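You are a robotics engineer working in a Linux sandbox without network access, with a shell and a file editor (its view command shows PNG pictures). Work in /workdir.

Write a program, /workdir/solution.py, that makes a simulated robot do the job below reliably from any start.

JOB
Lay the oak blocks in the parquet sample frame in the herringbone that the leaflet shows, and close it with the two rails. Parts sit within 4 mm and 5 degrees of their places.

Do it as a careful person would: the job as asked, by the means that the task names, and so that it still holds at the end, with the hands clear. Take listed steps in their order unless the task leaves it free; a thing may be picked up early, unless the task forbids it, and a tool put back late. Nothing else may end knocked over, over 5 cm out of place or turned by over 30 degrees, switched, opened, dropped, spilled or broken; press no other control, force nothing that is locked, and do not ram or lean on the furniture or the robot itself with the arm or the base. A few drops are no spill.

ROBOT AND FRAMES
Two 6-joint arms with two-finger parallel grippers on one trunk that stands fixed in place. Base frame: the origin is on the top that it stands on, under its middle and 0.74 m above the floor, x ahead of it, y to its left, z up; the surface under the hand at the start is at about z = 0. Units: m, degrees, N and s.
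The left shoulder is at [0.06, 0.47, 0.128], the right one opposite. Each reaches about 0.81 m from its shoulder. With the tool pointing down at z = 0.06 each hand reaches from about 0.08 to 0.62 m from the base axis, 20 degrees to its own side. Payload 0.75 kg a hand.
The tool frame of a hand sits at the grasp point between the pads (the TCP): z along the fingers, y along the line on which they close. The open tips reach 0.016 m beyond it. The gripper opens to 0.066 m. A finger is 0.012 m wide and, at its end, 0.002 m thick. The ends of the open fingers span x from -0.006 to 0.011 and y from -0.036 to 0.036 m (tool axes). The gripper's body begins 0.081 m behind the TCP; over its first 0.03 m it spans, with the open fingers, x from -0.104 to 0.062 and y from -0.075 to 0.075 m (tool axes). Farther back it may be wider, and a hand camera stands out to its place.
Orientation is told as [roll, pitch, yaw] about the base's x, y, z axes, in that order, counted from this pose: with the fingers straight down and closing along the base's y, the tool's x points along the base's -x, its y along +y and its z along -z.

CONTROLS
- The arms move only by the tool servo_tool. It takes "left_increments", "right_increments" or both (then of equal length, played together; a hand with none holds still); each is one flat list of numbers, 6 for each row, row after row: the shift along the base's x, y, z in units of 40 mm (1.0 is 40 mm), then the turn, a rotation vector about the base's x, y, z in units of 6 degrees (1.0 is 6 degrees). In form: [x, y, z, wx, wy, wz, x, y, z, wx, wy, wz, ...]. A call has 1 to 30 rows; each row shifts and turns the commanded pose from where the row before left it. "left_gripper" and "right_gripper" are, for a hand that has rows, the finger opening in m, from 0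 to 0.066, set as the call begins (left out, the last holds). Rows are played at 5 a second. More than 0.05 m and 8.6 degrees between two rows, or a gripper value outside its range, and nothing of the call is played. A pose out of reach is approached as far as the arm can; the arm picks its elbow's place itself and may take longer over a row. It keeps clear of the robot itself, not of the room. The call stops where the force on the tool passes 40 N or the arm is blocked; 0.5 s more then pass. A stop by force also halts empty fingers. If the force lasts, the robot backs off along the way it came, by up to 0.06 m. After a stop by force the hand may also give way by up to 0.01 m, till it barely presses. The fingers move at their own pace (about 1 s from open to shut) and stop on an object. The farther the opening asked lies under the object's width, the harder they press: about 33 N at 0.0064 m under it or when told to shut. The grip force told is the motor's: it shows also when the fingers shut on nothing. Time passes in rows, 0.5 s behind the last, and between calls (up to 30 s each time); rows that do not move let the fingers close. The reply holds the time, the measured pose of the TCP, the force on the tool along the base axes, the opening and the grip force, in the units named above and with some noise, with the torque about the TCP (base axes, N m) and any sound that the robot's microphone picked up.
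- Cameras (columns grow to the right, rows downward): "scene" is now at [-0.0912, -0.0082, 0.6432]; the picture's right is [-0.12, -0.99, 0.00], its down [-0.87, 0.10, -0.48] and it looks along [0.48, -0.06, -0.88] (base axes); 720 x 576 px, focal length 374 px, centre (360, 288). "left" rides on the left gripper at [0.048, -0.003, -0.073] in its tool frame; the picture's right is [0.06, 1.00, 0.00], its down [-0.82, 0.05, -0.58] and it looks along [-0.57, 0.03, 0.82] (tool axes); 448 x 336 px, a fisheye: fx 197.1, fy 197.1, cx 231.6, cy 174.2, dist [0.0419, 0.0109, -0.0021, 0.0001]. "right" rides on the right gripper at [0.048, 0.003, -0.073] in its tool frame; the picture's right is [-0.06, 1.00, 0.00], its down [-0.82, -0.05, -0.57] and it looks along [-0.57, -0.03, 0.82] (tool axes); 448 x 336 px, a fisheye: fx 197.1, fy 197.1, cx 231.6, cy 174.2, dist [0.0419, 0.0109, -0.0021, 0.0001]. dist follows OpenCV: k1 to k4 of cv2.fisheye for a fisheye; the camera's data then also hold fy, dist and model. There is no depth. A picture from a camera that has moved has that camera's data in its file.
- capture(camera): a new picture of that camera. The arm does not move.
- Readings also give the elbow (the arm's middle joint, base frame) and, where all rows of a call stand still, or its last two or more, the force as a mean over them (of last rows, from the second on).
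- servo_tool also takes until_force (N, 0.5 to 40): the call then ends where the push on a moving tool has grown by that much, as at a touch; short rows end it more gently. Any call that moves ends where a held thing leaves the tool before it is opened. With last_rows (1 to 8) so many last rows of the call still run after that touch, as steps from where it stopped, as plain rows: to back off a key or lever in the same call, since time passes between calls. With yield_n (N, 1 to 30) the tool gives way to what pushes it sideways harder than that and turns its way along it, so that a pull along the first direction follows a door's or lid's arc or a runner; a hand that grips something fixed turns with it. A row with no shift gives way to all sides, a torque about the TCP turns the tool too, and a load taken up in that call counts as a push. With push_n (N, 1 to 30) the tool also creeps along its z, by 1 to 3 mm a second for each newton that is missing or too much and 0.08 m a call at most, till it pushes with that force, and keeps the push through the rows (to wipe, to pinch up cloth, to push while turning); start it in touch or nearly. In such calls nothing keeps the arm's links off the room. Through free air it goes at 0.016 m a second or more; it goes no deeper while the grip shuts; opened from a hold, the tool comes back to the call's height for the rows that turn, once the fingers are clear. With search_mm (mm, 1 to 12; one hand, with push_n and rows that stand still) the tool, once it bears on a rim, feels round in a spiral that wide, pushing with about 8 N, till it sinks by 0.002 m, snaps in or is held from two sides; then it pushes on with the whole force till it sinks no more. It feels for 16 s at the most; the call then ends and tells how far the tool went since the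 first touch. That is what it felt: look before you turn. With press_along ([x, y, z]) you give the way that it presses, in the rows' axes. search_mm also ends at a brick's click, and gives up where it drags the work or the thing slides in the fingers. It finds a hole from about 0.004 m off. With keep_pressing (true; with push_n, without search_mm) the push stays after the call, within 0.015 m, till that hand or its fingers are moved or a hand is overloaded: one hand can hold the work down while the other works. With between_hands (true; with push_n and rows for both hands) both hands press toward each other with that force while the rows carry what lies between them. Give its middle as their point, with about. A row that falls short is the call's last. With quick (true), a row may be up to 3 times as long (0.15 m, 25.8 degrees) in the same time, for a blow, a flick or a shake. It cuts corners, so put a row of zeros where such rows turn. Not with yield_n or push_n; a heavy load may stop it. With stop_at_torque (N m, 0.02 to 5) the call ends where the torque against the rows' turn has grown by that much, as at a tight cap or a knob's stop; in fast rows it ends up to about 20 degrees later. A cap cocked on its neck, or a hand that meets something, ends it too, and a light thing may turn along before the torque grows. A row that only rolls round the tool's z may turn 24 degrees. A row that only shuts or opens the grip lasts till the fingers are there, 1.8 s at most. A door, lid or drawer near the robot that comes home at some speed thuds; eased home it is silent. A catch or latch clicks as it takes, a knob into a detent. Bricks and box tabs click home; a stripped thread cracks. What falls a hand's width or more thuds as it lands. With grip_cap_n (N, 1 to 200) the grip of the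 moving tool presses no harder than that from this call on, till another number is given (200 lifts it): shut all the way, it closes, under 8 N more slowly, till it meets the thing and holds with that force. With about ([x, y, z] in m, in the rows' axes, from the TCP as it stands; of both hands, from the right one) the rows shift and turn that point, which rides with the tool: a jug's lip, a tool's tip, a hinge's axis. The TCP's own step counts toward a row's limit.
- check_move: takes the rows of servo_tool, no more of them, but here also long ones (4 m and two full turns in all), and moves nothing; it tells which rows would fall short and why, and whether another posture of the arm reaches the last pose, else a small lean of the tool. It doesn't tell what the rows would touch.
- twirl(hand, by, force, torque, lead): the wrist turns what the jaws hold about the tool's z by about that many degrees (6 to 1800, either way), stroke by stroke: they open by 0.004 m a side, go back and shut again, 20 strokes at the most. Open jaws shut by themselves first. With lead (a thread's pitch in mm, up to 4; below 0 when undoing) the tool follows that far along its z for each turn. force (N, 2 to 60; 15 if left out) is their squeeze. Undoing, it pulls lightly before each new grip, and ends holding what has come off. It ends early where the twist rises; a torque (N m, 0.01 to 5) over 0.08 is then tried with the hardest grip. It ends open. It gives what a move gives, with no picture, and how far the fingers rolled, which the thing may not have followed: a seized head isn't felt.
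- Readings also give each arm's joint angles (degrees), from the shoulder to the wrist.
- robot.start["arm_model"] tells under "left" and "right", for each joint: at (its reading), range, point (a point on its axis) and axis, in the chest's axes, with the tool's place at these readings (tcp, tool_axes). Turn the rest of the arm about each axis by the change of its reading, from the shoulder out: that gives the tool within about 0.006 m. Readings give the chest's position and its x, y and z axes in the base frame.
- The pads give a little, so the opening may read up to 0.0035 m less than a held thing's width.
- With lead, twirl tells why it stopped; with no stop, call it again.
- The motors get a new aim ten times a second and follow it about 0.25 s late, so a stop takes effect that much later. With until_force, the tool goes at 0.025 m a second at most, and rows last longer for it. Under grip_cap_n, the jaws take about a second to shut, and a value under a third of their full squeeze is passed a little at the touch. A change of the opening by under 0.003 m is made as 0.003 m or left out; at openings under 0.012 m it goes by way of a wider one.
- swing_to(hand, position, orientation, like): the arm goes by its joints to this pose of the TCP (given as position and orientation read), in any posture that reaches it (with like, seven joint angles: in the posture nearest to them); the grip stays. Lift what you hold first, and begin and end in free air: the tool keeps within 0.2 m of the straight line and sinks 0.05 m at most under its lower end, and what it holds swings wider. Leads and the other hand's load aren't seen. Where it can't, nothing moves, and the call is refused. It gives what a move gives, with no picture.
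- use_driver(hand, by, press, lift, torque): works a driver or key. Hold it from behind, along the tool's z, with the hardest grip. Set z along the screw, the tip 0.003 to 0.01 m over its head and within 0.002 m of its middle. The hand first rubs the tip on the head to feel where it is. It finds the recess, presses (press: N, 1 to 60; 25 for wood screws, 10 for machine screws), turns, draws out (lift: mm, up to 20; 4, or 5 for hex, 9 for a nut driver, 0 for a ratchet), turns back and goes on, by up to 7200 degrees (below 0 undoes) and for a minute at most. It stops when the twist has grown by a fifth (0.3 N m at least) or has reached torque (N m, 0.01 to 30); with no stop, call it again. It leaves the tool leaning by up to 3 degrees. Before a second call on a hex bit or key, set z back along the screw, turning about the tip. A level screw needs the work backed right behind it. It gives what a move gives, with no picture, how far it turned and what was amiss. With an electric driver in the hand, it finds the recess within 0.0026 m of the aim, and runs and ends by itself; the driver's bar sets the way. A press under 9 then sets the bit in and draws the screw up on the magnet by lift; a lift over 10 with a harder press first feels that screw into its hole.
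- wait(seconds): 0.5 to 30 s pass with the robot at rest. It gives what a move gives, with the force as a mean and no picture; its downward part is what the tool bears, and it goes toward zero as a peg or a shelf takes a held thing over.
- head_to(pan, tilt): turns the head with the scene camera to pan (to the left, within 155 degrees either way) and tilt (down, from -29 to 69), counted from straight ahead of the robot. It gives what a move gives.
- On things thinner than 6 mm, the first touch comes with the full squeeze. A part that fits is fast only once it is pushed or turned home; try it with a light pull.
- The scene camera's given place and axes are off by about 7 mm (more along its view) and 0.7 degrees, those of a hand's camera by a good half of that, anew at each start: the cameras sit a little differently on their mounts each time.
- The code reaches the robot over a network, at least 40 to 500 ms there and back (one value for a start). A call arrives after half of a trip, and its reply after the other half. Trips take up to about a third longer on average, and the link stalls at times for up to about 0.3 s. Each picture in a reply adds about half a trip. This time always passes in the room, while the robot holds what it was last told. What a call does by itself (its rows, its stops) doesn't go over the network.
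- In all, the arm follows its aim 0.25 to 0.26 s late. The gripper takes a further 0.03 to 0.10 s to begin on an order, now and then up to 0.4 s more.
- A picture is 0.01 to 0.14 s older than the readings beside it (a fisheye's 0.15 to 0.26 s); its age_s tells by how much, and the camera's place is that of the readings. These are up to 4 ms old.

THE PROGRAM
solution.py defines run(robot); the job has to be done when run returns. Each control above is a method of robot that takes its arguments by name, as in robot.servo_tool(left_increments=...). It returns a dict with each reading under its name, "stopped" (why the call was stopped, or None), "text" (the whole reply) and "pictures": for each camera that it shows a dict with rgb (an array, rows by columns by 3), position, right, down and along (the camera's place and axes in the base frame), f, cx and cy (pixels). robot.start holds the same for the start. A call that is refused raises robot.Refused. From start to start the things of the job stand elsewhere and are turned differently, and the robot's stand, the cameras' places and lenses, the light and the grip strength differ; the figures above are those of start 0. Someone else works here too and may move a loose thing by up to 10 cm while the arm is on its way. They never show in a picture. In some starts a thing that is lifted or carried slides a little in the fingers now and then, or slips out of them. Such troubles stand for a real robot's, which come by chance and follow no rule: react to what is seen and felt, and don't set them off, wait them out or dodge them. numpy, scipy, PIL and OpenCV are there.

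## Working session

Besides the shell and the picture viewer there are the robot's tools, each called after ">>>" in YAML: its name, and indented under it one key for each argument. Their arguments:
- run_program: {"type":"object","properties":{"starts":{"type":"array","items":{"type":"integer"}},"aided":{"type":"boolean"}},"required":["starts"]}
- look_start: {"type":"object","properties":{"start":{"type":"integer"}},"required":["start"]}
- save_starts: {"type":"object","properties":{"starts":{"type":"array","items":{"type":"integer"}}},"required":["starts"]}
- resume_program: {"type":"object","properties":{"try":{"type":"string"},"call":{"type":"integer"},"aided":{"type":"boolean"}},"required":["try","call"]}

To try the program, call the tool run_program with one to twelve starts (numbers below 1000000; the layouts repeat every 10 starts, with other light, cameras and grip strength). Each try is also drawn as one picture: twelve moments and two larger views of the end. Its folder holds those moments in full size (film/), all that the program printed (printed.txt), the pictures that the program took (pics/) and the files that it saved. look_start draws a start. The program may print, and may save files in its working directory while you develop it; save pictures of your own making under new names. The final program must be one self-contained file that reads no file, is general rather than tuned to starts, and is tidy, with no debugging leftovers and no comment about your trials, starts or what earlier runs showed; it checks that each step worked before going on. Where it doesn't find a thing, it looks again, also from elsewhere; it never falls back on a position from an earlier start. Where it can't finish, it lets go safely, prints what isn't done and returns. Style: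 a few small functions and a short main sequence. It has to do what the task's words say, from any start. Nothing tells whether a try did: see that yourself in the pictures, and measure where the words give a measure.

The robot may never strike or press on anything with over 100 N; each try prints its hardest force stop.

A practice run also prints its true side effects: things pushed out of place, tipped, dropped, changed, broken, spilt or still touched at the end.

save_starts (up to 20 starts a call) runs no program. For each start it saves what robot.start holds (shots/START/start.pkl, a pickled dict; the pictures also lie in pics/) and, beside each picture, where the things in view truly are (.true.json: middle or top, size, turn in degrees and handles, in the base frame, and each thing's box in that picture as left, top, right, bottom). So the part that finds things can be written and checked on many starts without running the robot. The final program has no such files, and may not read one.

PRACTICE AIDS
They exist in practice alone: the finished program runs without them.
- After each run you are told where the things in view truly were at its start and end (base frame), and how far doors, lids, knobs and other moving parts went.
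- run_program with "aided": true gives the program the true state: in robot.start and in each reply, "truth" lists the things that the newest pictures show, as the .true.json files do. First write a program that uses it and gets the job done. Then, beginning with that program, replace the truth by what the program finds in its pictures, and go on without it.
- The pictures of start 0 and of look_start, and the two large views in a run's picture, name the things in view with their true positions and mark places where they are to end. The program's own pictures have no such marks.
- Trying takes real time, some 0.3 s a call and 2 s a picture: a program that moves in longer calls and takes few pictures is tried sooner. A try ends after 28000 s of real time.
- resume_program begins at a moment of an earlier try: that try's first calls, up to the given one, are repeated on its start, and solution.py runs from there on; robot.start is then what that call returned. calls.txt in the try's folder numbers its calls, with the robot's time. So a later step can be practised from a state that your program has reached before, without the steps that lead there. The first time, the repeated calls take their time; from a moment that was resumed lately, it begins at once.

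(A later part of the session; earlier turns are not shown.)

```bash
cd /workdir; cat src/a_geom.py src/b_plan.py src/c_vision.py
```

```text
"""Lay the herringbone parquet sample: twelve oak blocks in the leaflet's order, then the two rails.

All poses are 4x4 matrices in metres. The head camera finds the parts, the hand cameras measure
them and the hand itself by fitting box models to picture edges, and every part is set down beside
its place and pushed home into the corner that the walls and its neighbours form.
"""
from dataclasses import dataclass

import cv2
import numpy as np
from scipy.spatial.transform import Rotation

MM, DEG = 0.001, np.pi / 180


# ---------------------------------------------------------------- poses and boxes

def pose(xyz=(0, 0, 0), turn=(0, 0, 0)):
    """The pose with this position and rotation vector."""
    T = np.eye(4)
    T[:3, :3], T[:3, 3] = Rotation.from_rotvec(turn).as_matrix(), xyz
    return T


def flat(x=0.0, y=0.0, z=0.0, yaw=0.0):
    return pose((x, y, z), (0, 0, yaw))


def inv(T):
    return np.linalg.inv(T)


def apply(T, points):
    return np.asarray(points) @ T[:3, :3].T + T[:3, 3]


def gap(A, B):
    """Shift and rotation vector, in the base's axes, that lead from pose A to pose B."""
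    return np.r_[B[:3, 3] - A[:3, 3], Rotation.from_matrix(B[:3, :3] @ A[:3, :3].T).as_rotvec()]


def nudge(step, pivot):
    """The motion that shifts by step[:3] and turns by step[3:] about the pivot."""
    return pose(pivot + step[:3], step[3:]) @ pose(-pivot)


def yaw_of(T):
    return np.arctan2(T[1, 0], T[0, 0])


def norm(v):
    return np.linalg.norm(v, axis=-1)


@dataclass(eq=False)
class Box:
    wood: str
    size: np.ndarray
    T: np.ndarray

    @property
    def centre(self):
        return self.T[:3, 3]

    def at(self, T):
        return Box(self.wood, self.size, T)

    def corners(self):
        return apply(self.T, CUBE * self.size / 2)


CUBE = np.array([(x, y, z) for x in (-1, 1) for y in (-1, 1) for z in (-1, 1)], float)
CUBE_EDGES = [(a, b) for a in range(8) for b in range(a) if a ^ b in (1, 2, 4)]


def cast(origin, rays, boxes):
    """For each ray: the distance to the first box, that box's index or -1, and how far up the face looks."""
    depth, index, up = np.full(len(rays), np.inf), np.full(len(rays), -1), np.ones(len(rays))
    for k, box in enumerate(boxes):
        R = box.T[:3, :3]
        o, d = (origin - box.centre) @ R, rays @ R + 1e-12
        reach = box.size / 2 / np.abs(d)
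        enter, leave = -o / d - reach, -o / d + reach
        near = enter.max(1)
        hit = (near < leave.min(1)) & (near > 0) & (near < depth)
        axis = enter[hit].argmax(1)
        depth[hit], index[hit] = near[hit], k
        up[hit] = -np.sign(d[hit, axis]) * R[2, axis]
    return depth, index, up
# ---------------------------------------------------------------- the sample, in the frame's own axes
# The origin lies on the table under the corner between the two fixed walls; the field is at -x, -y.

CELL, THICK, FLOOR, RAIL = 42 * MM, 20 * MM, 12 * MM, 22 * MM
PEGS = MM * np.array([(-24.5, -306), (-144.5, -306), (-180, -299.5), (-180, -17.5)])
PEG_RADIUS, PEG_HEIGHT = 4 * MM, 14 * MM


def slab(wood, x0, x1, y0, y1, z0, z1):
    """The box between these bounds in mm, with its own x along its longer side."""
    dx, dy, dz = (x1 - x0) * MM, (y1 - y0) * MM, (z1 - z0) * MM
    T = flat((x0 + x1) / 2 * MM, (y0 + y1) / 2 * MM, (z0 + z1) / 2 * MM, np.pi / 2 if dy > dx else 0)
    return Box(wood, np.array([max(dx, dy), min(dx, dy), dz]), T)


def block(wood, row, column, rows, columns):
    return slab(wood, -42 * (row + rows), -42 * row, -42 * (column + columns), -42 * column, 12, 32)


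FRAME = [slab("board", -203, 26, -329, 26, 0, 12), slab("rail", 0, 22, -317, 22, 12, 32),
         slab("rail", -191, 0, 0, 22, 12, 32)]
BLOCKS = [block("dark", 0, 0, 3, 1), block("dark", 0, 1, 2, 1),
          block("dark", 0, 2, 1, 1), block("light", 0, 3, 1, 3),
          block("light", 1, 2, 1, 3), block("light", 2, 1, 1, 3),
          block("light", 3, 0, 1, 3), block("dark", 3, 3, 1, 1),
          block("dark", 2, 4, 2, 1), block("dark", 1, 5, 3, 1),
          block("dark", 0, 6, 3, 1), block("light", 3, 6, 1, 1)]
RAILS = [slab("rail", -168.5, -0.5, -317, -295, 12, 32), slab("rail", -191, -169, -316.5, -0.5, 12, 32)]
PLACES = BLOCKS + RAILS


def alike(a, b):
    return a.wood == b.wood and np.allclose(a.size, b.size)


def name_of(box):
    if box.wood == "rail":
        return "long rail" if box.size[0] > 0.2 else "short rail"
    return f"{('square', 'short', 'long')[round(box.size[0] / CELL) - 1]} {box.wood} block"


def same_poses(box):
    """The poses in which the box fills the same space with the same face up."""
    turns = 4 if np.isclose(box.size[0], box.size[1]) else 2
    return [box.T @ flat(yaw=2 * np.pi * k / turns) for k in range(turns)]


def misfit(part, place):
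    """How far the part's worst corner lies from the place's."""
    return norm(part.corners()[:, None] - place.corners()).min(1).max()
# ---------------------------------------------------------------- cameras and edge fitting

COLOUR = {"light": (165, 139, 100), "dark": (80, 61, 46), "rail": (115, 77, 47),
          "board": (149, 126, 90), "table": (72, 88, 74)}
SIDE_SHADE = np.array([0.58, 0.53, 0.46])
CONTRAST = np.array([[1 / 3, 1 / 3, 1 / 3], [2.5, -2.5, 0], [0, 1, -1]], np.float32).T


class View:
    """A picture with its camera's pose T and a mask of the pixels that show the room."""

    def __init__(self, picture):
        self.rgb = picture["rgb"].astype(np.float32)
        self.tone = self.rgb @ CONTRAST
        axes = np.column_stack([picture[k] for k in ("right", "down", "along")])
        self.T = pose(picture["position"], Rotation.from_matrix(axes).as_rotvec())
        self.f = np.array([picture["f"], picture.get("fy", picture["f"])])
        self.c = np.array([picture["cx"], picture["cy"]]) - 0.5
        self.angle = np.linspace(0, 1.5, 1500)
        if "dist" in picture:
            self.radius = self.angle * np.polyval(np.r_[picture["dist"][::-1], 1], self.angle ** 2)
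        else:
            self.radius = np.tan(self.angle)
        self.clear = np.zeros(self.rgb.shape[:2], np.uint8)
        self.clear[2:-2, 2:-2] = 1
        if "dist" in picture:
            v, u = np.indices(self.clear.shape)
            self.clear[np.hypot(u - self.c[0], v - self.c[1]) > 1.12 * self.f[0]] = 0

    @property
    def eye(self):
        return self.T[:3, 3]

    def project(self, points):
        p = (np.asarray(points) - self.eye) @ self.T[:3, :3]
        r = norm(p[..., :2]) + 1e-12
        scale = np.interp(np.arctan2(r, p[..., 2]), self.angle, self.radius) / r
        return p[..., :2] * scale[..., None] * self.f + self.c

    def rays(self, pixels):
        p = (pixels - self.c) / self.f
        r = norm(p) + 1e-12
        angle = np.interp(r, self.radius, self.angle)
        return np.c_[p * (np.sin(angle) / r)[:, None], np.cos(angle)] @ self.T[:3, :3].T

    def shows(self, pixels):
        return sample(self.clear, pixels, cv2.INTER_NEAREST) > 0


def sample(image, pixels, how=cv2.INTER_LINEAR):
    grid = np.asarray(pixels, np.float32)
    if grid.ndim == 2:
        return cv2.remap(image, grid[None], None, how)[0]
    return cv2.remap(image, grid, None, how)


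def look_of(view, pixels, boxes):
    """What the model shows at these pixels: distance, box index and tone."""
    depth, index, up = cast(view.eye, view.rays(pixels), boxes)
    base = np.array([COLOUR[b.wood] for b in boxes] + [COLOUR["table"]])[index]
    shade = SIDE_SHADE + (1 - SIDE_SHADE) * np.clip(up, 0, 1)[:, None]
    return depth, index, (base * shade) @ CONTRAST


def edge_points(view, group, others, spacing):
    """Visible points on the group's edges, each with its normal in the picture and its step in tone."""
    points, tangents, owner = [], [], []
    for k, box in enumerate(group):
        corners = box.corners()
        for a, b in CUBE_EDGES:
            edge = corners[b] - corners[a]
            n = int(norm(edge) * view.f[0] / norm(view.eye - (corners[a] + edge / 2)) / spacing)
            n = min(max(n, 2), 60)
            points.append(corners[a] + np.outer((np.arange(n) + 0.5) / n, edge))
            tangents += [edge / norm(edge)] * n
            owner += [k] * n
    points, tangents, owner = np.vstack(points), np.array(tangents), np.array(owner)
    pixels = view.project(points)
    along = view.project(points + 0.1 * MM * tangents) - pixels
    normals = along[:, ::-1] * (1, -1) / (norm(along)[:, None] + 1e-12)
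    boxes, distance = list(group) + list(others), norm(points - view.eye)
    seen = cast(view.eye, (points - view.eye) / distance[:, None], boxes)[0] > distance - 0.3 * MM
    keep = seen & view.shows(pixels)
    points, pixels, normals, owner = points[keep], pixels[keep], normals[keep], owner[keep]
    if not len(points):
        return points, normals, np.zeros((0, 3)), owner
    (_, front, ahead), (_, back, behind) = (look_of(view, pixels + s * 1.2 * normals, boxes) for s in (1, -1))
    keep = ((front == owner) | (back == owner)) & (norm(ahead - behind) > 22)
    return points[keep], normals[keep], (ahead - behind)[keep], owner[keep]


def edge_evidence(view, pixels, normals, steps, reach):
    """The best few offsets along each normal where the picture has such a step, and how well each matches."""
    offsets = np.arange(-reach - 3, reach + 3.1, 0.5)
    line = pixels[:, None] + offsets[:, None] * normals[:, None]
    side = normals[:, None, ::-1] * (1, -1)
    profile = sum(sample(view.tone, line + s * side) for s in (-1, 0, 1)) / 3
    t = np.arange(-5, 6)
    kernel = t * np.exp(-t ** 2 / 6)
    change = cv2.filter2D(profile, -1, (kernel / kernel[6:].sum() * 1.3)[None])
    size = norm(steps)[:, None]
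    rise = np.einsum("nsc,nc->ns", change, steps) / size
    match = np.clip(rise / np.minimum(size, 70) * 1.5, 0, 1) ** 2 * (rise / (norm(change) + 3)) ** 2
    blocked = cv2.dilate(np.uint8(~view.shows(line)), np.ones((1, 7), np.uint8)) > 0
    before, after = np.roll(rise, 1, 1), np.roll(rise, -1, 1)
    match[(rise <= before) | (rise < after) | blocked | (np.abs(offsets) > reach)] = 0
    exact = offsets + 0.25 * (after - before) / np.maximum(2 * rise - before - after, 1e-6)
    best = np.argsort(-match, 1)[:, :4]
    return np.take_along_axis(exact, best, 1), np.take_along_axis(match, best, 1)


def pixel_rates(view, points, normals, pivot):
    """How far each point moves along its normal, in pixels, for a shift or a turn about the pivot."""
    here = view.project(points)
    g = np.stack([((view.project(points + 1e-5 * e) - here) * normals).sum(1) / 1e-5 for e in np.eye(3)], 1)
    return np.c_[g, np.cross(points - pivot, g)]


def search(rates, offsets, match, rng):
    """Coarse random search, in units of the prior's spread, for the motion that lays most points on edges."""
    mean, spread = np.zeros(rates.shape[1]), np.eye(rates.shape[1])
    pick = rng.permutation(len(rates))[:250]
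    rates, offsets, match = rates[pick], offsets[pick], match[pick]
    span = int(np.abs(offsets[match > 0]).max(initial=0)) + 12
    miss = np.arange(-span, span + 1)[None, :, None] - offsets[:, None]
    for width in (3.0, 2.5, 2.0, 1.5, 1.2):
        table = (match[:, None] * np.exp(-(miss / width) ** 2 / 2)).max(2)
        tries = mean + rng.standard_normal((2000, len(mean))) @ spread.T
        cells = np.clip(np.rint(tries @ rates.T).astype(int) + span, 0, 2 * span)
        score = table[np.arange(len(rates)), cells].mean(1) - 0.002 * (tries ** 2).sum(1)
        elite = tries[np.argsort(-score)[:30]]
        mean = elite[:8].mean(0)
        spread = np.linalg.cholesky((elite - mean).T @ (elite - mean) / 30 + 1e-5 * np.eye(len(mean)))
    return mean


def spread_of(shift, turn):
    """Columns for the likely shifts along and turns about the three axes; those that are zero are left out."""
    sizes = np.r_[np.broadcast_to(shift, 3), np.broadcast_to(turn, 3)]
    return np.diag(sizes)[:, sizes > 0]


def sliding(shift, turn):
    return spread_of((shift, shift, 0), (0, 0, turn))


class Freedom:
    """A way in which some boxes, or a view, may be off: the spread's columns are shifts and turns about a pivot."""

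    def __init__(self, things, spread, pivot=None):
        self.things, self.spread = things, spread
        self.pivot = (things[0].T[:3, 3] if pivot is None else pivot).copy()
        self.homes = [thing.T for thing in things]
        self.step, self.covariance = np.zeros(6), spread @ spread.T

    def set(self, step):
        self.step = step
        for thing, home in zip(self.things, self.homes):
            thing.T = nudge(step, self.pivot) @ home

    def rates(self, view, points, normals, owners):
        moved = np.array([owner in self.things for owner in owners]) * 1.0 - (view in self.things)
        return moved[:, None] * pixel_rates(view, points, normals, self.pivot + self.step[:3]) @ self.spread


def fit_edges(view, boxes, others, freedoms, reach=0):
    """Use the freedoms to lay the boxes' edges on the picture's; the others only hide things.

    With a reach (pixels), the first freedom is searched that widely first. Gives for each box how many of
    its visible edge points were found, and how many there are.
    """
    rng, tally = np.random.default_rng(0), {box: (0, 0) for box in boxes}
    ends = np.cumsum([0] + [f.spread.shape[1] for f in freedoms])
    z = np.zeros(ends[-1])
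    for width in [reach] * (2 if reach > 20 else 1 if reach > 6 else 0) + [6, 4]:
        points, normals, steps, index = edge_points(view, boxes, others, 8 if width > 6 else 4)
        if len(points) < 6:
            break
        offsets, match = edge_evidence(view, view.project(points), normals, steps, width)
        rates = np.hstack([f.rates(view, points, normals, [boxes[k] for k in index]) for f in freedoms])
        offsets = offsets + (rates @ z)[:, None]
        if width > 6:
            z[:ends[1]] = search(rates[:, :ends[1]], offsets - (rates[:, ends[1]:] @ z[ends[1]:])[:, None], match, rng)
        for sigma in (2.5, 2.0, 1.5, 1.0, 0.7, 0.7) if width > 4 else (1.0, 0.7, 0.6, 0.6, 0.6):
            near = match * np.exp(-((offsets - (rates @ z)[:, None]) / sigma) ** 2 / 2)
            total = near.sum(1) + 1e-9
            weighted = rates.T * total / (total + 0.15) / (2 * sigma ** 2)
            covariance = np.linalg.inv(weighted @ rates + np.eye(len(z)))
            z = covariance @ weighted @ ((near * offsets).sum(1) / total)
        for f, a, b in zip(freedoms, ends, ends[1:]):
            f.set(f.spread @ z[a:b])
            f.covariance = f.spread @ covariance[a:b, a:b] @ f.spread.T
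        found = ((match > 0.12) & (np.abs(offsets - (rates @ z)[:, None]) < 1.2)).any(1)
        tally = {box: (found[index == k].sum(), (index == k).sum()) for k, box in enumerate(boxes)}
    return tally


def support(tally, *boxes):
    """The share of these boxes' edge points, or of all, that lie on an edge of the picture."""
    found, total = np.sum([tally[box] for box in boxes or tally], 0)
    return found / max(total, 12)


TIP = MM * np.array([8.5, 0.5, 16])
FINGER = MM * np.array([(9.5, -0.5, 16.5), (-2, -0.5, 16.5), (9.5, 1.5, 16.5), (-2, 1.5, 16.5), (16, 10.5, -12),
                        (23, 20, -39), (-14, 0, -22), (-26, 5, -57)])
KNUCKLE = MM * np.array([(18, 5, -36), (24, 20, -39), (29.5, 23, -47), (29.5, 27, -55), (27, 31, -65),
                         (13, 31, -72), (-26, 6, -57), (-28, 31, -72), (0, 5, -72)])


def mask_fingers(view, tool, opening):
    """Take the two fingers out of the view's clear area."""
    for side in (1, -1):
        for piece in (FINGER, KNUCKLE):
            points = (piece + (0, opening / 2, 0)) * (1, side, 1)
            points = ((points[:, None] + points) / 2).reshape(-1, 3)
            hull = cv2.convexHull(np.int32(np.rint(view.project(apply(tool, points)))))
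            cv2.fillConvexPoly(view.clear, hull, 0)
            cv2.polylines(view.clear, [hull], True, 0, 2)


def find_fingertip(view, guess, side):
    """The pixel of a dark fingertip's corner against the light board, or None."""
    x, y = np.meshgrid(np.arange(-26, 26, 0.25), np.arange(-26, 26, 0.25))
    pixels = np.stack([x, y], -1) + guess
    patch = cv2.GaussianBlur(sample(view.rgb, pixels).mean(2), (0, 0), 1.5)
    dark, light = np.percentile(patch, [1, 75])
    count, labels, stats, _ = cv2.connectedComponentsWithStats(np.uint8(patch < (dark + light) / 2))
    if count < 2 or light < 1.8 * dark:
        return None
    finger = labels == 1 + stats[1:, cv2.CC_STAT_AREA].argmax()
    outward = -side * 0.6 * x[finger] - 0.8 * y[finger]
    corner = pixels[finger][outward > outward.max() - 0.3].mean(0)
    return corner if np.abs(corner - guess).max() < 24 else None
```

```bash
cd /workdir; cat src/d_survey.py src/e_arm.py; cat tmp/e2.py tmp/dev.py tmp/devrun.py
```

```text
# ---------------------------------------------------------------- finding things in a picture

GRID = 2 * MM
GRID_X, GRID_Y = np.arange(0.0, 0.72, GRID), np.arange(-0.72, 0.72, GRID)


def ramp(value, low, high):
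    return np.clip((value - low) / (high - low), 0, 1)


def from_above(view, height):
    """The pixel that shows each cell of the grid at this height."""
    x, y = np.meshgrid(GRID_X, GRID_Y, indexing="ij")
    return view.project(np.stack([x, y, np.full_like(x, height)], -1))


def colour_maps(view):
    """For each wood, and for the table, how much each pixel looks like it."""
    rgb = cv2.GaussianBlur(view.rgb, (0, 0), 0.6) + 2
    pixels = from_above(view, 0)[40:260, 110:-110].reshape(-1, 2)[::7]
    seen = sample(rgb, pixels)[view.shows(pixels)]
    green = seen[seen[:, 1] > 1.05 * seen[:, 0]]
    if len(green) > 100:
        rgb = rgb * np.float32(COLOUR["table"] / np.median(green, 0))
    level, red, warm = rgb.mean(2), np.log(rgb[..., 0] / rgb[..., 1]), np.log(rgb[..., 0] / rgb[..., 2])
    wood = ramp(red, -0.02, 0.06) * ramp(level, 28, 42)
    orange = ramp(warm, 0.66, 0.8)
    maps = {"light": wood * (1 - orange) * ramp(level, 84, 104), "dark": wood * (1 - orange) * ramp(level, 116, 94),
            "rail": wood * orange, "table": ramp(red, -0.02, -0.1) * ramp(level, 15, 35)}
    return {name: np.float32(value * view.clear) for name, value in maps.items()}


def best_rectangles(inside, outside, size, count):
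    """The likeliest x, y, yaw of a rectangle that is full of the first map and rimmed by the second."""
    half = size[:2] / GRID / 2
    core = cv2.blur(inside, (int(half[1] * 1.4),) * 2) > 0.6
    seeds = np.argwhere(core[::2, ::2]) * 2.0
    if not len(seeds):
        return []
    seeds = seeds[::len(seeds) // 6000 + 1]
    long, across = np.linspace(-1, 1, 9), np.linspace(-1, 1, 4)
    body = np.array([(a, b) for a in long for b in across]) * (half - 1.5)
    rim = np.array([(a, b) for a in long * 0.9 for b in (-1, 1)] + [(a, b) for a in (-1, 1) for b in long * 0.6])
    rim = rim * half + np.trunc(rim) * 3
    yaws, scores = np.arange(0, np.pi, min(0.17, 2.5 / half[0])), []
    for yaw in yaws:
        turn = flat(yaw=yaw)[:2, :2].T
        filled, rimmed = (sample(layer, (seeds[:, None] + points @ turn)[..., ::-1]).mean(1)
                          for layer, points in ((inside, body), (outside, rim)))
        scores.append(filled * (0.3 + rimmed))
    score, yaw, kept = np.max(scores, 0), yaws[np.argmax(scores, 0)], []
    while len(kept) < count and score.max() > 0.25:
        k = score.argmax()
        kept.append((*(seeds[k] * GRID + (GRID_X[0], GRID_Y[0])), yaw[k]))
        score[norm(seeds - seeds[k]) < 12] = 0
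    return kept


def outline(view, boxes, grow):
    """A mask of the pixels that the boxes cover."""
    mask = np.zeros(view.clear.shape, np.uint8)
    for box in boxes:
        corners = box.corners()
        points = view.project(((corners[:, None] + corners) / 2).reshape(-1, 3))
        cv2.fillConvexPoly(mask, cv2.convexHull(np.int32(np.rint(points))), 1)
    return cv2.dilate(mask, np.ones((2 * grow + 1,) * 2, np.uint8)) > 0


def find_frame(view, maps):
    """The frame's pose, found by its long wall, or None."""
    wall, best = FRAME[1], (0.6, None)
    orange = sample(maps["rail"], from_above(view, FLOOR + THICK))
    for x, y, yaw in best_rectangles(orange, 1 - orange, wall.size, 6):
        for T in same_poses(wall.at(flat(x, y, wall.centre[2], yaw))):
            boxes = [box.at(T @ inv(wall.T) @ box.T) for box in FRAME]
            score = support(fit_edges(view, boxes, [], [Freedom(boxes, sliding(12 * MM, 2 * DEG))], 16))
            if score > best[0]:
                best = (score, boxes[1].T @ inv(wall.T))
        if best[0] > 0.85:
            break
    return best[1]


def find_on_table(view, maps, kinds, known):
    """Parts of these kinds that lie flat on the table, apart from the known boxes."""
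    above, found = from_above(view, THICK), []
    bulky = cv2.morphologyEx(np.uint8(sample(maps["table"], above) < 0.5), cv2.MORPH_OPEN,
                             cv2.getStructuringElement(cv2.MORPH_ELLIPSE, (61, 61)))
    kinds = sorted(kinds, key=lambda box: (("light", "rail", "dark").index(box.wood), -box.size[0]))
    while kinds:
        kind, wanted = kinds[0], sum(alike(kinds[0], other) for other in kinds)
        kinds = kinds[wanted:]
        own = sample(maps[kind.wood] * ~outline(view, known + found, 1), above) * (1 - bulky)
        rim = (1 - sample(maps[kind.wood], above) + sample(maps["table"], above)) / 2
        tried = []
        for x, y, yaw in best_rectangles(np.float32(own), rim, kind.size, wanted + 1):
            box = kind.at(flat(x, y, THICK / 2, yaw))
            tally = fit_edges(view, [box], known + found, [Freedom([box], sliding(4 * MM, 5 * DEG))], 7)
            tried.append((support(tally), box))
        for score, box in sorted(tried, key=lambda t: -t[0]):
            if wanted and score > 0.7 and all(norm(box.centre - b.centre) > 0.02 for b in found):
                found.append(box)
                wanted -= 1
    return found
# ---------------------------------------------------------------- the arms

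DOWN = pose(turn=(0, np.pi, 0))
JOINTS = [0, 1, 3, 4, 5, 6]
PLAY = DEG * np.array([0.2, 0.7, 0.5, 0.4, 0.22, 0.2])
OPEN = 66 * MM


def upright(x, y, z, yaw=0.0):
    """The tool's pose with the fingers straight down."""
    return flat(x, y, z, yaw) @ DOWN


def raised(T, height):
    return flat(z=height) @ T


class Chain:
    """An arm's kinematics, from the model that the robot gives."""

    def __init__(self, start, name):
        model = start["arm_model"][name]
        chest = pose(start["chest position"], Rotation.from_matrix(np.transpose(start["chest axes"])).as_rotvec())
        self.zero = DEG * np.array(model["at"])[JOINTS]
        self.limits = DEG * np.array(model["range"])[JOINTS].T + DEG * np.array([[4], [-4]])
        self.limits[0, 2] = 24 * DEG
        self.points = apply(chest, model["point"])[JOINTS]
        self.axes = np.array(model["axis"])[JOINTS] @ chest[:3, :3].T
        self.axes /= norm(self.axes)[:, None]
        self.tool = chest @ pose(model["tcp"], Rotation.from_matrix(np.transpose(model["tool_axes"])).as_rotvec())

    def forward(self, q):
        """The tool's pose at these joint angles, and its shift and turn for each joint."""
        turns = Rotation.from_rotvec(self.axes * (q - self.zero)[:, None]).as_matrix()
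        R, t, axes, points = np.eye(3), np.zeros(3), [], []
        for axis, point, turn in zip(self.axes, self.points, turns):
            axes.append(R @ axis)
            points.append(R @ point + t)
            R, t = R @ turn, t + R @ (point - turn @ point)
        T = np.eye(4)
        T[:3, :3], T[:3, 3] = R @ self.tool[:3, :3], R @ self.tool[:3, 3] + t
        return T, np.vstack([np.cross(axes, T[:3, 3] - np.array(points)).T, np.transpose(axes)])

    def solve(self, goal, q):
        """The joint angles near q that reach the goal, or None."""
        for _ in range(40):
            T, J = self.forward(q)
            error = gap(T, goal)
            if np.abs(error).max() < 2e-5:
                return q if np.all((self.limits[0] < q) & (q < self.limits[1])) else None
            step = np.linalg.solve(J.T @ J + 1e-6 * np.eye(6), J.T @ error)
            q = q + step / max(1, np.abs(step).max() / 0.4)
        return None


class Trouble(Exception):
    """A step did not work out."""


class Arm:
    """One arm. It learns how far its readings and its camera are off, and makes up for its joints' friction.

    The unknowns in self.errors are the camera's mount (6), the shoulder's place (6) and three terms for each joint.
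    """

    def __init__(self, robot, name):
        self.robot, self.name, self.side = robot, name, 1 if name == "left" else -1
        self.chain = Chain(robot.start, name)
        self.errors = np.zeros(30)
        self.doubt = np.diag(np.r_[[3 * MM] * 3, [0.4 * DEG] * 3, 8 * MM, 8 * MM, 4 * MM, 0.5 * DEG, 0.5 * DEG, DEG,
                                   [2 * DEG] * 6, [0.5 * DEG] * 12] ** 2)
        self.take(robot.start)
        self.command, self.sag = self.reading, np.zeros(6)

    def take(self, reply):
        """Keep a reply's readings."""
        turn = Rotation.from_euler("xyz", reply[f"{self.name}_orientation"], degrees=True).as_rotvec()
        self.reading = pose(reply[f"{self.name}_position"], turn) @ DOWN
        self.opening = reply[f"{self.name}_grip_width"]
        q = DEG * np.array(reply[f"{self.name}_joint angles"])[JOINTS]
        T, J = self.chain.forward(q)
        self.q = q + np.linalg.solve(J.T @ J + 1e-6 * np.eye(6), J.T @ gap(T, self.reading))

    def error_rates(self, q):
        """The pose read at q, and how each unknown shifts and turns the true tool away from it."""
        T, J = self.chain.forward(q)
        shoulder = np.eye(6)
        shoulder[:3, 3:] = np.cross(np.eye(3), T[:3, 3] - self.chain.points[1]).T
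        return T, np.hstack([np.zeros((6, 6)), shoulder, J, J * np.sin(q), J * np.cos(q)])

    def true_at(self, q):
        T, rates = self.error_rates(q)
        return nudge(rates @ self.errors, T[:3, 3]) @ T

    @property
    def tool(self):
        return self.true_at(self.q)

    def joints_for(self, goal, q=None):
        """The joint readings at which the tool is truly at the goal, or None."""
        if q is None:
            reach = goal[:2, 3] - self.chain.points[1, :2]
            swing = np.arctan2(reach[1], reach[0])
            q = np.r_[-self.side * swing, 0.2, 1.6, 0, 1.3, self.side * (yaw_of(goal @ DOWN) - swing)]
        for _ in range(2):
            T, rates = self.error_rates(q)
            q = self.chain.solve(nudge(-rates @ self.errors, goal[:3, 3]) @ goal, q)
            if q is None:
                return None
        return q

    def reaches(self, *goals):
        return all(self.joints_for(goal) is not None for goal in goals)

    def path(self, goals, speed):
        """Joint angles, row by row, along straight lines through the goals, easing in and out."""
        poses = [self.tool] + list(goals)
        legs = [gap(a, b) for a, b in zip(poses, poses[1:])]
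        ends = np.cumsum([0] + [max(norm(leg[:3]), 0.3 * norm(leg[3:]), 1e-6) for leg in legs])
        q, done, stride, rows = self.q, 0.0, 4 * MM, []
        while done < ends[-1]:
            k = np.searchsorted(ends, done + 1e-9) - 1
            stride = min(speed / 5, 2 * stride, max(0.55 * (ends[-1] - done), 1.5 * MM))
            done = min(done + stride, ends[k + 1])
            share = (done - ends[k]) / (ends[k + 1] - ends[k])
            q = self.joints_for(nudge(legs[k] * share, poses[k][:3, 3]) @ poses[k], q)
            if q is None:
                raise Trouble(f"the {self.name} arm does not reach far enough")
            rows.append(q)
        return rows

    def send(self, commands, opening=None, **options):
        """Play these commanded poses."""
        if opening is not None:
            options[f"{self.name}_gripper"] = float(np.clip(opening, 0, OPEN))
        rows = []
        for command in commands:
            step = gap(self.command, command) / np.repeat([40 * MM, 6 * DEG], 3)
            parts = int(max(norm(step[:3]), norm(step[3:])) / 1.2) + 1
            rows += [step / parts] * parts
            self.command = command
        for k in range(0, len(rows), 30):
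            reply = self.robot.servo_tool(**{f"{self.name}_increments": np.ravel(rows[k:k + 30]).tolist()}, **options)
            self.take(reply)
            if reply["stopped"] or "out of reach" in reply["text"]:
                self.command = self.reading
                raise Trouble(f"the {self.name} arm was stopped: {reply['stopped'] or 'out of reach'}")

    def move(self, *goals, speed=0.15, opening=None, touching=False):
        """Move the tool through the goals, leading each joint by the lag that its friction causes."""
        start, at, way, commands = self.q, self.q, np.zeros(6), []
        order = self.q + np.linalg.solve(self.chain.forward(self.q)[1], gap(self.reading, self.command))
        for q in self.path(goals, speed):
            moving = np.abs(q - at) > 0.03 * DEG
            way, at = np.where(moving, np.sign(q - at), way), np.where(moving, q, at)
            order = np.where(moving, q - self.sag + way * PLAY, order)
            commands.append(self.chain.forward(order)[0])
        self.send(commands, opening)
        lag = self.q - order
        self.trace = (start, at, way, order, self.q, self.sag.copy())
        if not touching:
            self.sag = np.where(way != 0, lag + way * PLAY, np.clip(self.sag, lag - PLAY, lag + PLAY))

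    def miss(self, goal, lever=0.06):
        error = gap(self.tool, goal)
        return norm(error[:3]) + lever * norm(error[3:])

    def settle(self, goal, within=1.2 * MM, lever=0.06, tries=4):
        """Correct the tool's pose till it is at the goal; tells whether it got there."""
        for _ in range(tries):
            if self.miss(goal, lever) < within:
                break
            self.move(goal, speed=0.04)
        return self.miss(goal, lever) < within

    def grip(self, opening):
        self.send([self.command] * 3, opening)

    def picture(self):
        """A new view of the hand's camera, placed as well as is known, and the rates of its pose's unknowns."""
        self.send([self.command])
        view = View(self.robot.capture(camera=self.name)["pictures"][self.name])
        rates, tool = self.error_rates(self.q)[1], self.tool
        mount = inv(self.reading) @ view.T
        view.T = tool @ nudge(self.errors[:6], mount[:3, 3]) @ mount
        rates[:3] += np.cross(rates[3:].T, view.eye - tool[:3, 3]).T
        rates[:3, :3] = rates[3:, 3:6] = tool[:3, :3]
        return view, rates

    def learn(self, rates, measured, noise):
        """Kalman update of the unknowns."""
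        gain = self.doubt @ rates.T @ np.linalg.inv(rates @ self.doubt @ rates.T + noise)
        self.errors = self.errors + gain @ measured
        self.doubt = self.doubt - gain @ rates @ self.doubt

    def measure_mount(self):
        """Learn where the camera sits from where the open fingertips show."""
        view, rates = self.picture()
        for side in (1, -1):
            tip = apply(self.tool, (TIP + (0, self.opening / 2, 0)) * (1, side, 1))
            corner = find_fingertip(view, view.project(tip), side)
            if corner is None:
                return False
            moves = -pixel_rates(view, np.array([tip, tip]), np.eye(2), view.eye)
            yield np.c_[moves[:, :3] @ rates[:3, :6] + moves[:, 3:] @ self.tool[:3, :3] @ np.eye(6)[3:], np.zeros((2, 24))], corner - view.project(tip)
import sys; sys.path.insert(0,'/workdir/tmp')
from devrun import *
def run(robot):
    np.set_printoptions(linewidth=200,suppress=True,precision=1)
    robot=Tap(robot);rng=np.random.default_rng(1);TR=[];U=np.r_[[MM]*3,[DEG/10]*3]
    arms=[Arm(robot,'left'),Arm(robot,'right')]
    for a in arms:
        a.move(upright(*a.tool[:2,3],0.28),upright(0.25,0.55*a.side,0.28))
    for a in arms:
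        def mv(tag,g,**k):
            a.move(g,**k);TR.append((a.name,tag,a.trace,gap(g,a.tool)/U));return gap(g,a.tool)/U
        for k in range(14):
            x,y=(rng.uniform(.24,.37),rng.uniform(.02,.14)) if k%2==0 else (rng.uniform(.2,.42),rng.uniform(.25,.45))
            yaw=rng.choice([0,np.pi/2]) if k%2==0 else rng.uniform(-.4,.4)
            g=upright(x,y*a.side,0.11,yaw);o=[mv('far',g)]
            g=upright(x+rng.normal()*.002,y*a.side+rng.normal()*.002,0.085,yaw+rng.normal()*DEG);o.append(mv('down',g,speed=0.08))
            for i in range(3):o.append(mv('fix%d'%i,g,speed=0.04))
            o.append(mv('down2',raised(g,-0.02),speed=0.04));o.append(mv('fixb',raised(g,-0.02),speed=0.04))
            print(a.name,*o)
        a.move(upright(0.25,0.55*a.side,0.28))
    pickle.dump(TR,open('trace.pkl','wb'));robot.save()
import sys,glob,pickle
def load(pattern='/workdir/src/*.py'):
    src='\n\n'.join(open(f).read() for f in sorted(glob.glob(pattern)))
    open('/tmp/_sol.py','w').write(src)
    sys.path.insert(0,'/tmp');import importlib,_sol;return importlib.reload(_sol)
S=load();globals().update({k:v for k,v in vars(S).items() if not k.startswith('__')})
np.set_printoptions(linewidth=200,suppress=True,precision=2)
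def truth_boxes(T):
    o=[]
    for t in T:
        if 'leaf' in t['name']: continue
        w='light' if 'light' in t['name'] else 'dark' if 'dark' in t['name'] else 'rail'
        o.append(Box(w,np.array(t['size']),flat(*t['centre'],t['yaw']*DEG)))
    return o
def draw(view,boxes,sc=2,others=()):
    im=cv2.resize(view.rgb[:,:,::-1].clip(0,255).astype(np.uint8),None,fx=sc,fy=sc,interpolation=cv2.INTER_CUBIC)
    m=cv2.resize(view.clear,None,fx=sc,fy=sc,interpolation=cv2.INTER_NEAREST)
    im[(m==0)&(cv2.dilate(m,np.ones((3,3)))>0)]=(255,128,0)
    pts,n,st,_=edge_points(view,boxes,others,4)
    if len(pts):
        px=view.project(pts);off,ma=edge_evidence(view,px,n,st,4);ok=((ma>0.15)&(np.abs(off)<1)).any(1)
        for p,o in zip(px,ok):
            cv2.circle(im,tuple(np.rint(((p+.5)*sc-.5)*8).astype(int)),8,(0,255,0) if o else (0,0,255),-1,cv2.LINE_AA,3)
    return im
def montage(ims,cols,f='/workdir/tmp/a.png'):
    h=max(i.shape[0] for i in ims);w=max(i.shape[1] for i in ims)
    ims=[np.pad(i,((0,h-i.shape[0]),(0,w-i.shape[1]),(0,0))) for i in ims]
    while len(ims)%cols: ims.append(np.zeros_like(ims[0]))
    cv2.imwrite(f,np.vstack([np.hstack(ims[i:i+cols]) for i in range(0,len(ims),cols)]))
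"""dev wrapper: logs all calls"""
import pickle,time,numpy as np
class Tap:
    def __init__(s,robot): s._r=robot;s.start=robot.start;s.Refused=robot.Refused;s.log=[('start',{},robot.start)];s.n=0;s.truth=robot.start.get('truth');s.t=0
    def __getattr__(s,k):
        f=getattr(s._r,k)
        def g(**kw):
            s.n+=1;r=f(**kw);s.log.append((k,kw,r));s.t=r.get('time',s.t)
            if r.get('truth'): s.truth=r['truth']
            if r.get('stopped') or 'sound' in r['text'] or 'heard' in r['text']: print('   #',s.n,[l for l in r['text'].split('\n') if not l.startswith(('left_','right_','chest','head','truth','left j','right j'))])
            return r
        return g
    def save(s): pickle.dump(s.log,open('log.pkl','wb'))
```

>>> run_program:
  starts: [1,4]
  aided: true

```text
start 1: the program ran to its end; ended at 374 s after 200 calls; force stops 0; side effects: none; picture: runs/005_start1/film.png
truly, at the start (base frame, m): long light oak block middle [0.251, 0.305, 0.01], turned -8.0 degrees; long light oak block middle [0.263, -0.289, 0.01], turned 3.0 degrees; long light oak block middle [0.265, 0.37, 0.01], turned 0.0 degrees; square light oak block middle [0.406, 0.357, 0.01], turned 6.0 degrees; square dark oak block middle [0.415, -0.42, 0.01], turned -13.0 degrees; long light oak block middle [0.231, -0.35, 0.01], turned 1.0 degrees; long dark oak block middle [0.259, 0.465, 0.01], turned -21.0 degrees; short dark oak block middle [0.41, 0.277, 0.01], turned -37.0 degrees; short dark oak block middle [0.384, -0.351, 0.01], turned 0.0 degrees; long dark oak block middle [0.261, -0.465, 0.01], turned 28.0 degrees; square dark oak block middle [0.379, 0.478, 0.01], turned 34.0 degrees; long dark oak block middle [0.43, -0.283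, 0.01], turned -1.0 degrees; short frame rail middle [0.238, 0.222, 0.01], turned 3.0 degrees; long frame rail middle [0.32, -0.211, 0.01], turned 6.0 degrees
truly, at the end (base frame, m): long light oak block middle [0.251, 0.305, 0.01], turned -8.0 degrees; long light oak block middle [0.263, -0.289, 0.01], turned 3.0 degrees; long light oak block middle [0.265, 0.37, 0.01], turned 0.0 degrees; square light oak block middle [0.406, 0.357, 0.01], turned 6.0 degrees; square dark oak block middle [0.415, -0.42, 0.01], turned -13.0 degrees; long light oak block middle [0.231, -0.35, 0.01], turned 1.0 degrees; long dark oak block middle [0.259, 0.465, 0.01], turned -21.0 degrees; short dark oak block middle [0.41, 0.277, 0.01], turned -37.0 degrees; short dark oak block middle [0.384, -0.351, 0.01], turned 0.0 degrees; long dark oak block middle [0.239, -0.518, 0.01], turned 28.0 degrees; square dark oak block middle [0.379, 0.478, 0.01], turned 34.0 degrees; long dark oak block middle [0.43, -0.283, 0.01], turned -1.0 degrees; short frame rail middle [0.238, 0.222, 0.01], turned 3.0 degrees; long frame rail middle [0.32, -0.211, 0.01], turned 6.0 degrees
-1.2  1.9  0.7] [ 1.7 -1.   2.4  2.6 -4.7  1.7] [-0.9 -1.9 -2.1 -7.4  3.1  0.8] [ 1.3  1.4  3.3  5.7 -5.4 -2.2] [-2.5 -0.5 -3.1 -2.7  5.7  0.7] [ 0.6  0.   2.   4.2 -1.5 -2.3]
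right [  0.7   0.3 -13.  -16.   -3.1   5. ] [-1.8  0.4 -2.8 -1.8  6.1 -3.8] [ 1.6 -1.9 -1.3 -3.1 -1.9  1.1] [-1.4  3.2  2.6  4.   0.9  1.1] [ 2.3 -1.5 -0.5 -1.1 -3.  -0.9] [-3.7  1.2  1.4  3.1  1.9 -2.9] [ 2.7 -1.2  0.6 -1.  -1.   2.1]
right [-1.   1.4  5.7  7.8 -4.9 -2.3] [ 0.4 -1.2 -1.5 -7.9  1.6 -0.9] [-1.2  0.5  0.6  2.8 -1.   0.1] [ 1.  -0.1 -1.6 -1.9  0.6  0.1] [-1.5  1.5  2.6  4.4  0.6 -0.9] [ 1.5 -3.  -2.2 -8.2 -2.5  3.1] [-0.9  4.1  3.6 10.4 -0.4 -0.9]
right [  3.   -3.3 -11.1 -10.    2.    1. ] [-2.3  1.4 -0.4 -0.   3.  -0.7] [ 3.2 -0.7  1.5  1.1 -5.   0.3] [-2.5 -0.3  0.2 -1.   5.  -4.7] [ 3.5  0.5 -0.2  2.1 -7.   4.4] [-2.9  0.2 -0.3  2.   4.  -0.7] [ 2.6 -0.9  0.6 -2.  -1.  -3.7]
right [-0.4  2.7  2.1  7.5 -4.8  0.9] [-1.  -1.3 -0.6 -3.   0.4  4.9] [ 0.6  1.4  0.6  3.2  1.6 -6.1] [ 0.3 -2.   1.3 -5.5 -3.4  2.9] [ 0.5  2.2 -1.7  2.2  1.7 -0.1] [-0.7 -1.4  0.4 -1.   0.1 -0.1] [ 0.7  1.8 -0.2  3.8 -1.5 -1.1]
right [  0.8  -1.2  -3.1 -12.   -4.    4. ] [-0.8 -0.  -1.1  1.   3.  -5.5] [ 1.8 -0.1  0.4 -1.  -3.   6.5] [-2.1  0.2 -0.6  0.   4.  -3.5] [ 2.9  1.   1.8  5.  -5.   1.5] [-3.4 -0.4  0.2  0.   1.  -3.5] [ 1.9 -2.8 -0.8 -5.   0.   1.5]
right [ 3.1  3.2  2.6 15.5 -4.6 -1.3] [-1.2 -1.5  0.9 -6.8 -1.6  1.8] [ 1.3  1.4 -0.1  4.3 -1.   1.8] [-1.  -1.1  0.4 -2.2  0.5 -1.2] [ 1.   1.3 -0.9  3.6 -2.2  1.8] [-1.4 -1.3  0.  -4.1  0.1 -0.2] [ 1.4  1.8  0.8  3.4 -1.3 -4.2]
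right [ 0.  -1.9 -3.5 -7.   4.   4. ] [-2.   0.4  0.4  5.   5.  -0.4] [ 2.4 -0.4  0.6 -2.  -5.  -1.5] [-0.8  1.2 -0.4  3.   3.   1.5] [-0.4 -1.5 -1.5 -6.  -2.   1.5] [-1.7  0.4  0.1  4.   1.   0.5] [ 1.4 -0.9  0.4 -0.  -2.  -2.5]
right [ 0.4  0.4  8.5 -1.1 -6.9 -1. ] [-0.4 -0.3 -2.9 -3.5  3.6  2.1] [ 1.5  1.5  3.   2.3 -4.4  2.1] [-0.9 -2.2 -2.9 -5.3  4.9  0.2] [ 1.   1.4  3.4  4.1 -5.7 -1.8] [-1.9 -1.7 -3.3 -4.3  4.7  5.2] [ 0.6  2.3  2.5  4.8 -1.8 -7.9]
right [  3.   -2.2 -12.1 -12.   -3.    2. ] [-2.8  2.5 -1.8  0.1  7.   1. ] [ 1.8 -1.7 -1.8 -4.  -2.9  2. ] [-3.   2.8  1.4  6.1  4.9  1. ] [ 2.7 -3.   0.7 -4.1 -2.9 -2. ] [-2.9  2.   1.6  2.   2.   3. ] [ 1.8 -1.8 -0.9 -3.  -2.9 -1. ]
right [-0.6  2.6  6.7 13.2 -2.6 -5.3] [-0.4 -1.5 -2.3 -3.2  0.1  6.6] [ 1.   2.4  2.2  4.  -3.1 -4.4] [ 0.7 -2.6 -3.  -8.4  3.9  3.6] [-2.1  1.3  2.7  6.6 -1.3 -3.4] [-0.8 -2.6 -2.6 -4.4  0.8  1.6] [ 0.4  1.7  3.2  4.7 -1.8 -0.4]

start 4: the program ran to its end; ended at 350 s after 200 calls; force stops 0; side effects: none; picture: runs/005_start4/film.png
truly, at the start (base frame, m): long light oak block middle [0.231, 0.293, 0.01], turned -9.0 degrees; long light oak block middle [0.254, -0.272, 0.01], turned 3.0 degrees; long light oak block middle [0.22, 0.386, 0.01], turned 2.0 degrees; square light oak block middle [0.442, 0.38, 0.01], turned 17.0 degrees; square dark oak block middle [0.463, -0.431, 0.01], turned -14.0 degrees; long light oak block middle [0.199, -0.362, 0.01], turned -3.0 degrees; long dark oak block middle [0.262, 0.474, 0.01], turned -11.0 degrees; short dark oak block middle [0.383, 0.288, 0.01], turned -20.0 degrees; short dark oak block middle [0.373, -0.351, 0.01], turned 7.0 degrees; long dark oak block middle [0.239, -0.438, 0.01], turned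 -5.0 degrees; square dark oak block middle [0.512, 0.432, 0.01], turned 3.0 degrees; long dark oak block middle [0.429, -0.28, 0.01], turned 9.0 degrees; short frame rail middle [0.286, 0.22, 0.01], turned 0.0 degrees; long frame rail middle [0.399, -0.21, 0.01], turned 0.0 degrees
truly, at the end (base frame, m): long light oak block middle [0.231, 0.293, 0.01], turned -9.0 degrees; long light oak block middle [0.254, -0.272, 0.01], turned 3.0 degrees; long light oak block middle [0.22, 0.386, 0.01], turned 2.0 degrees; square light oak block middle [0.442, 0.38, 0.01], turned 17.0 degrees; square dark oak block middle [0.463, -0.431, 0.01], turned -14.0 degrees; long light oak block middle [0.199, -0.362, 0.01], turned -3.0 degrees; long dark oak block middle [0.262, 0.474, 0.01], turned -11.0 degrees; short dark oak block middle [0.383, 0.288, 0.01], turned -20.0 degrees; short dark oak block middle [0.373, -0.351, 0.01], turned 7.0 degrees; long dark oak block middle [0.239, -0.438, 0.01], turned -5.0 degrees; square dark oak block middle [0.512, 0.432, 0.01], turned 3.0 degrees; long dark oak block middle [0.429, -0.28, 0.01], turned 9.0 degrees; short frame rail middle [0.286, 0.22, 0.01], turned 0.0 degrees; long frame rail middle [0.399, -0.21, 0.01], turned 0.0 degrees
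 -2.1  2.5  4.3 -2.3] [ 0.9 -3.3  1.4 -3.4 -5.5  1.7] [-0.8  2.6 -1.7  5.2  6.7 -0.3] [ 0.  -1.6  2.5 -2.2 -6.3  1.7] [-0.8  0.  -2.2  0.5  4.1 -5.3] [ 1.7  0.4  2.4 -2.2 -6.3  6.7]
right [ -0.4  -0.4 -13.9  -9.    8.   -0.9] [ 2.  -1.1 -1.5 -7.1 -2.8  0.1] [-1.   0.5 -2.2  0.1  3.   0.1] [ 0.5 -0.7  1.3 -0.1 -3.  -0.9] [-1.   1.7  3.6  6.   1.8  0.1] [ 1.7 -2.1 -1.5 -5.  -0.9 -1.9] [-0.5  0.8 -1.8  2.1  1.9  1.1]
right [-0.3 -0.5  6.  -0.2 -9.5  1.7] [-0.6  0.8 -1.8  2.6  4.4 -6.9] [ 1.6 -0.2  2.9 -0.6 -5.1  5.1] [-2.6  0.1 -1.5  1.3  6.9 -3.9] [ 1.9  0.1  1.7 -0.  -6.3 -0.9] [-1.   0.4 -2.4 -0.9  3.5 -2.9] [ 0.3 -0.2  1.4  1.3 -2.5  2.1]
right [ 1.5 -1.1 -7.5 -5.   6.  -1. ] [ 0.1  0.1 -0.4 -2.  -1.   2.3] [-0.4 -0.6 -1.7 -1.   3.  -3.7] [ 1.9 -0.3  1.2 -1.9 -8.   5.3] [-2.2 -0.1  0.1 -2.   5.  -2.7] [ 0.7 -1.1 -1.1 -1.   1.   1.3] [ 0.8  0.9  1.9  0.  -3.   1.3]
right [-0.8  4.4  1.7 12.6 -4.4 -4.1] [-1.3 -3.5 -0.7 -4.3 -2.5  2.9] [ 1.4  1.1  0.6  2.1  0.7 -2.1] [-0.6 -1.5  2.2 -3.2 -1.6  2.9] [-0.9  1.7 -1.4  4.4  2.5 -5.1] [-0.2 -0.8 -1.7 -3.7  2.5  5.9] [ 0.   0.9  2.   2.7 -2.4 -3.1]
right [  2.6   0.2  -4.6 -10.   -8.    0.9] [-1.2 -0.4 -2.1 -1.9  7.  -2.5] [-0.5 -0.6 -0.5  1.  -3.   1.5] [-2.7 -0.  -0.5 -4.   7.   2.5] [ 1.4 -1.8 -1.2 -3.  -4.  -3.5] [-1.   1.2  2.2  4.   1.   1.5] [ 1.7 -0.5 -0.1  0.   0.  -0.5]
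right [-0.4  1.4 -0.3  5.3 -4.9  1.6] [-1.7 -1.4 -0.6  0.7  1.2 -0.2] [ 0.8  1.   1.1  1.   0.2 -1.2] [-0.1  0.5  0.3 -0.5 -2.2  3.8] [ 1.1  0.2 -0.2  2.7  1.6 -5.3] [-1.4 -2.4  0.5 -1.7 -1.4  3.8] [ 1.   1.7  0.   4.9  1.1 -6.2]
right [ 0.5  0.4 -3.  -5.   2.   2. ] [-1.6  0.  -1.6  4.   2.  -3.5] [ 1.5 -0.1  1.7 -3.  -2.   5.5] [-2.4  0.3 -2.3  1.   5.  -3.5] [ 2.5 -0.9  1.8 -2.  -5.   2.5] [-2.5 -0.1 -1.2  3.   4.  -2.5] [ 2.8  0.3  0.8  0.  -4.   6.5]
right [-2.1  1.8  5.7 -3.1 -6.6 -5.1] [ 1.1 -1.1 -1.8 -1.3  4.3 -1.9] [ 0.   1.   1.4  1.3 -4.3 -1.9] [ 0.3 -0.1 -1.2  0.3  2.   4.1] [-0.3 -2.3  3.1 -5.9 -5.1  3.1] [-1.5  1.3 -2.6  3.6  3.5 -3.9] [ 1.6 -0.7  2.5  1.2 -5.3  3.1]
right [  1.    0.7 -14.2 -12.    8.1  -5.9] [ 0.5 -0.2 -1.4 -1.   0.   2. ] [ 0.  -0.4 -1.4 -1.   2.   0. ] [ 0.3 -1.1 -0.3 -3.  -2.  -0. ] [-0.2  0.7  0.9  3.  -1.   3. ] [ 0.4 -0.4  1.6 -3.  -1.9 -3. ] [-1.3  1.3 -0.4  3.1  4.  -0. ]
right [-0.2 -1.3  4.8  4.6 -9.1 -0.4] [-2.8  1.4 -2.5  3.3  3.  -0.4] [ 1.4 -0.9  2.3 -2.8 -4.9  3.6] [-1.5  0.1 -3.3 -0.2  8.2 -3.4] [ 3.2  0.7  4.2  2.4 -8.7  0.6] [-3.3 -1.2 -2.6 -3.4  8.4  0.6] [ 2.   1.   3.7  1.5 -8.9 -0.4]
```

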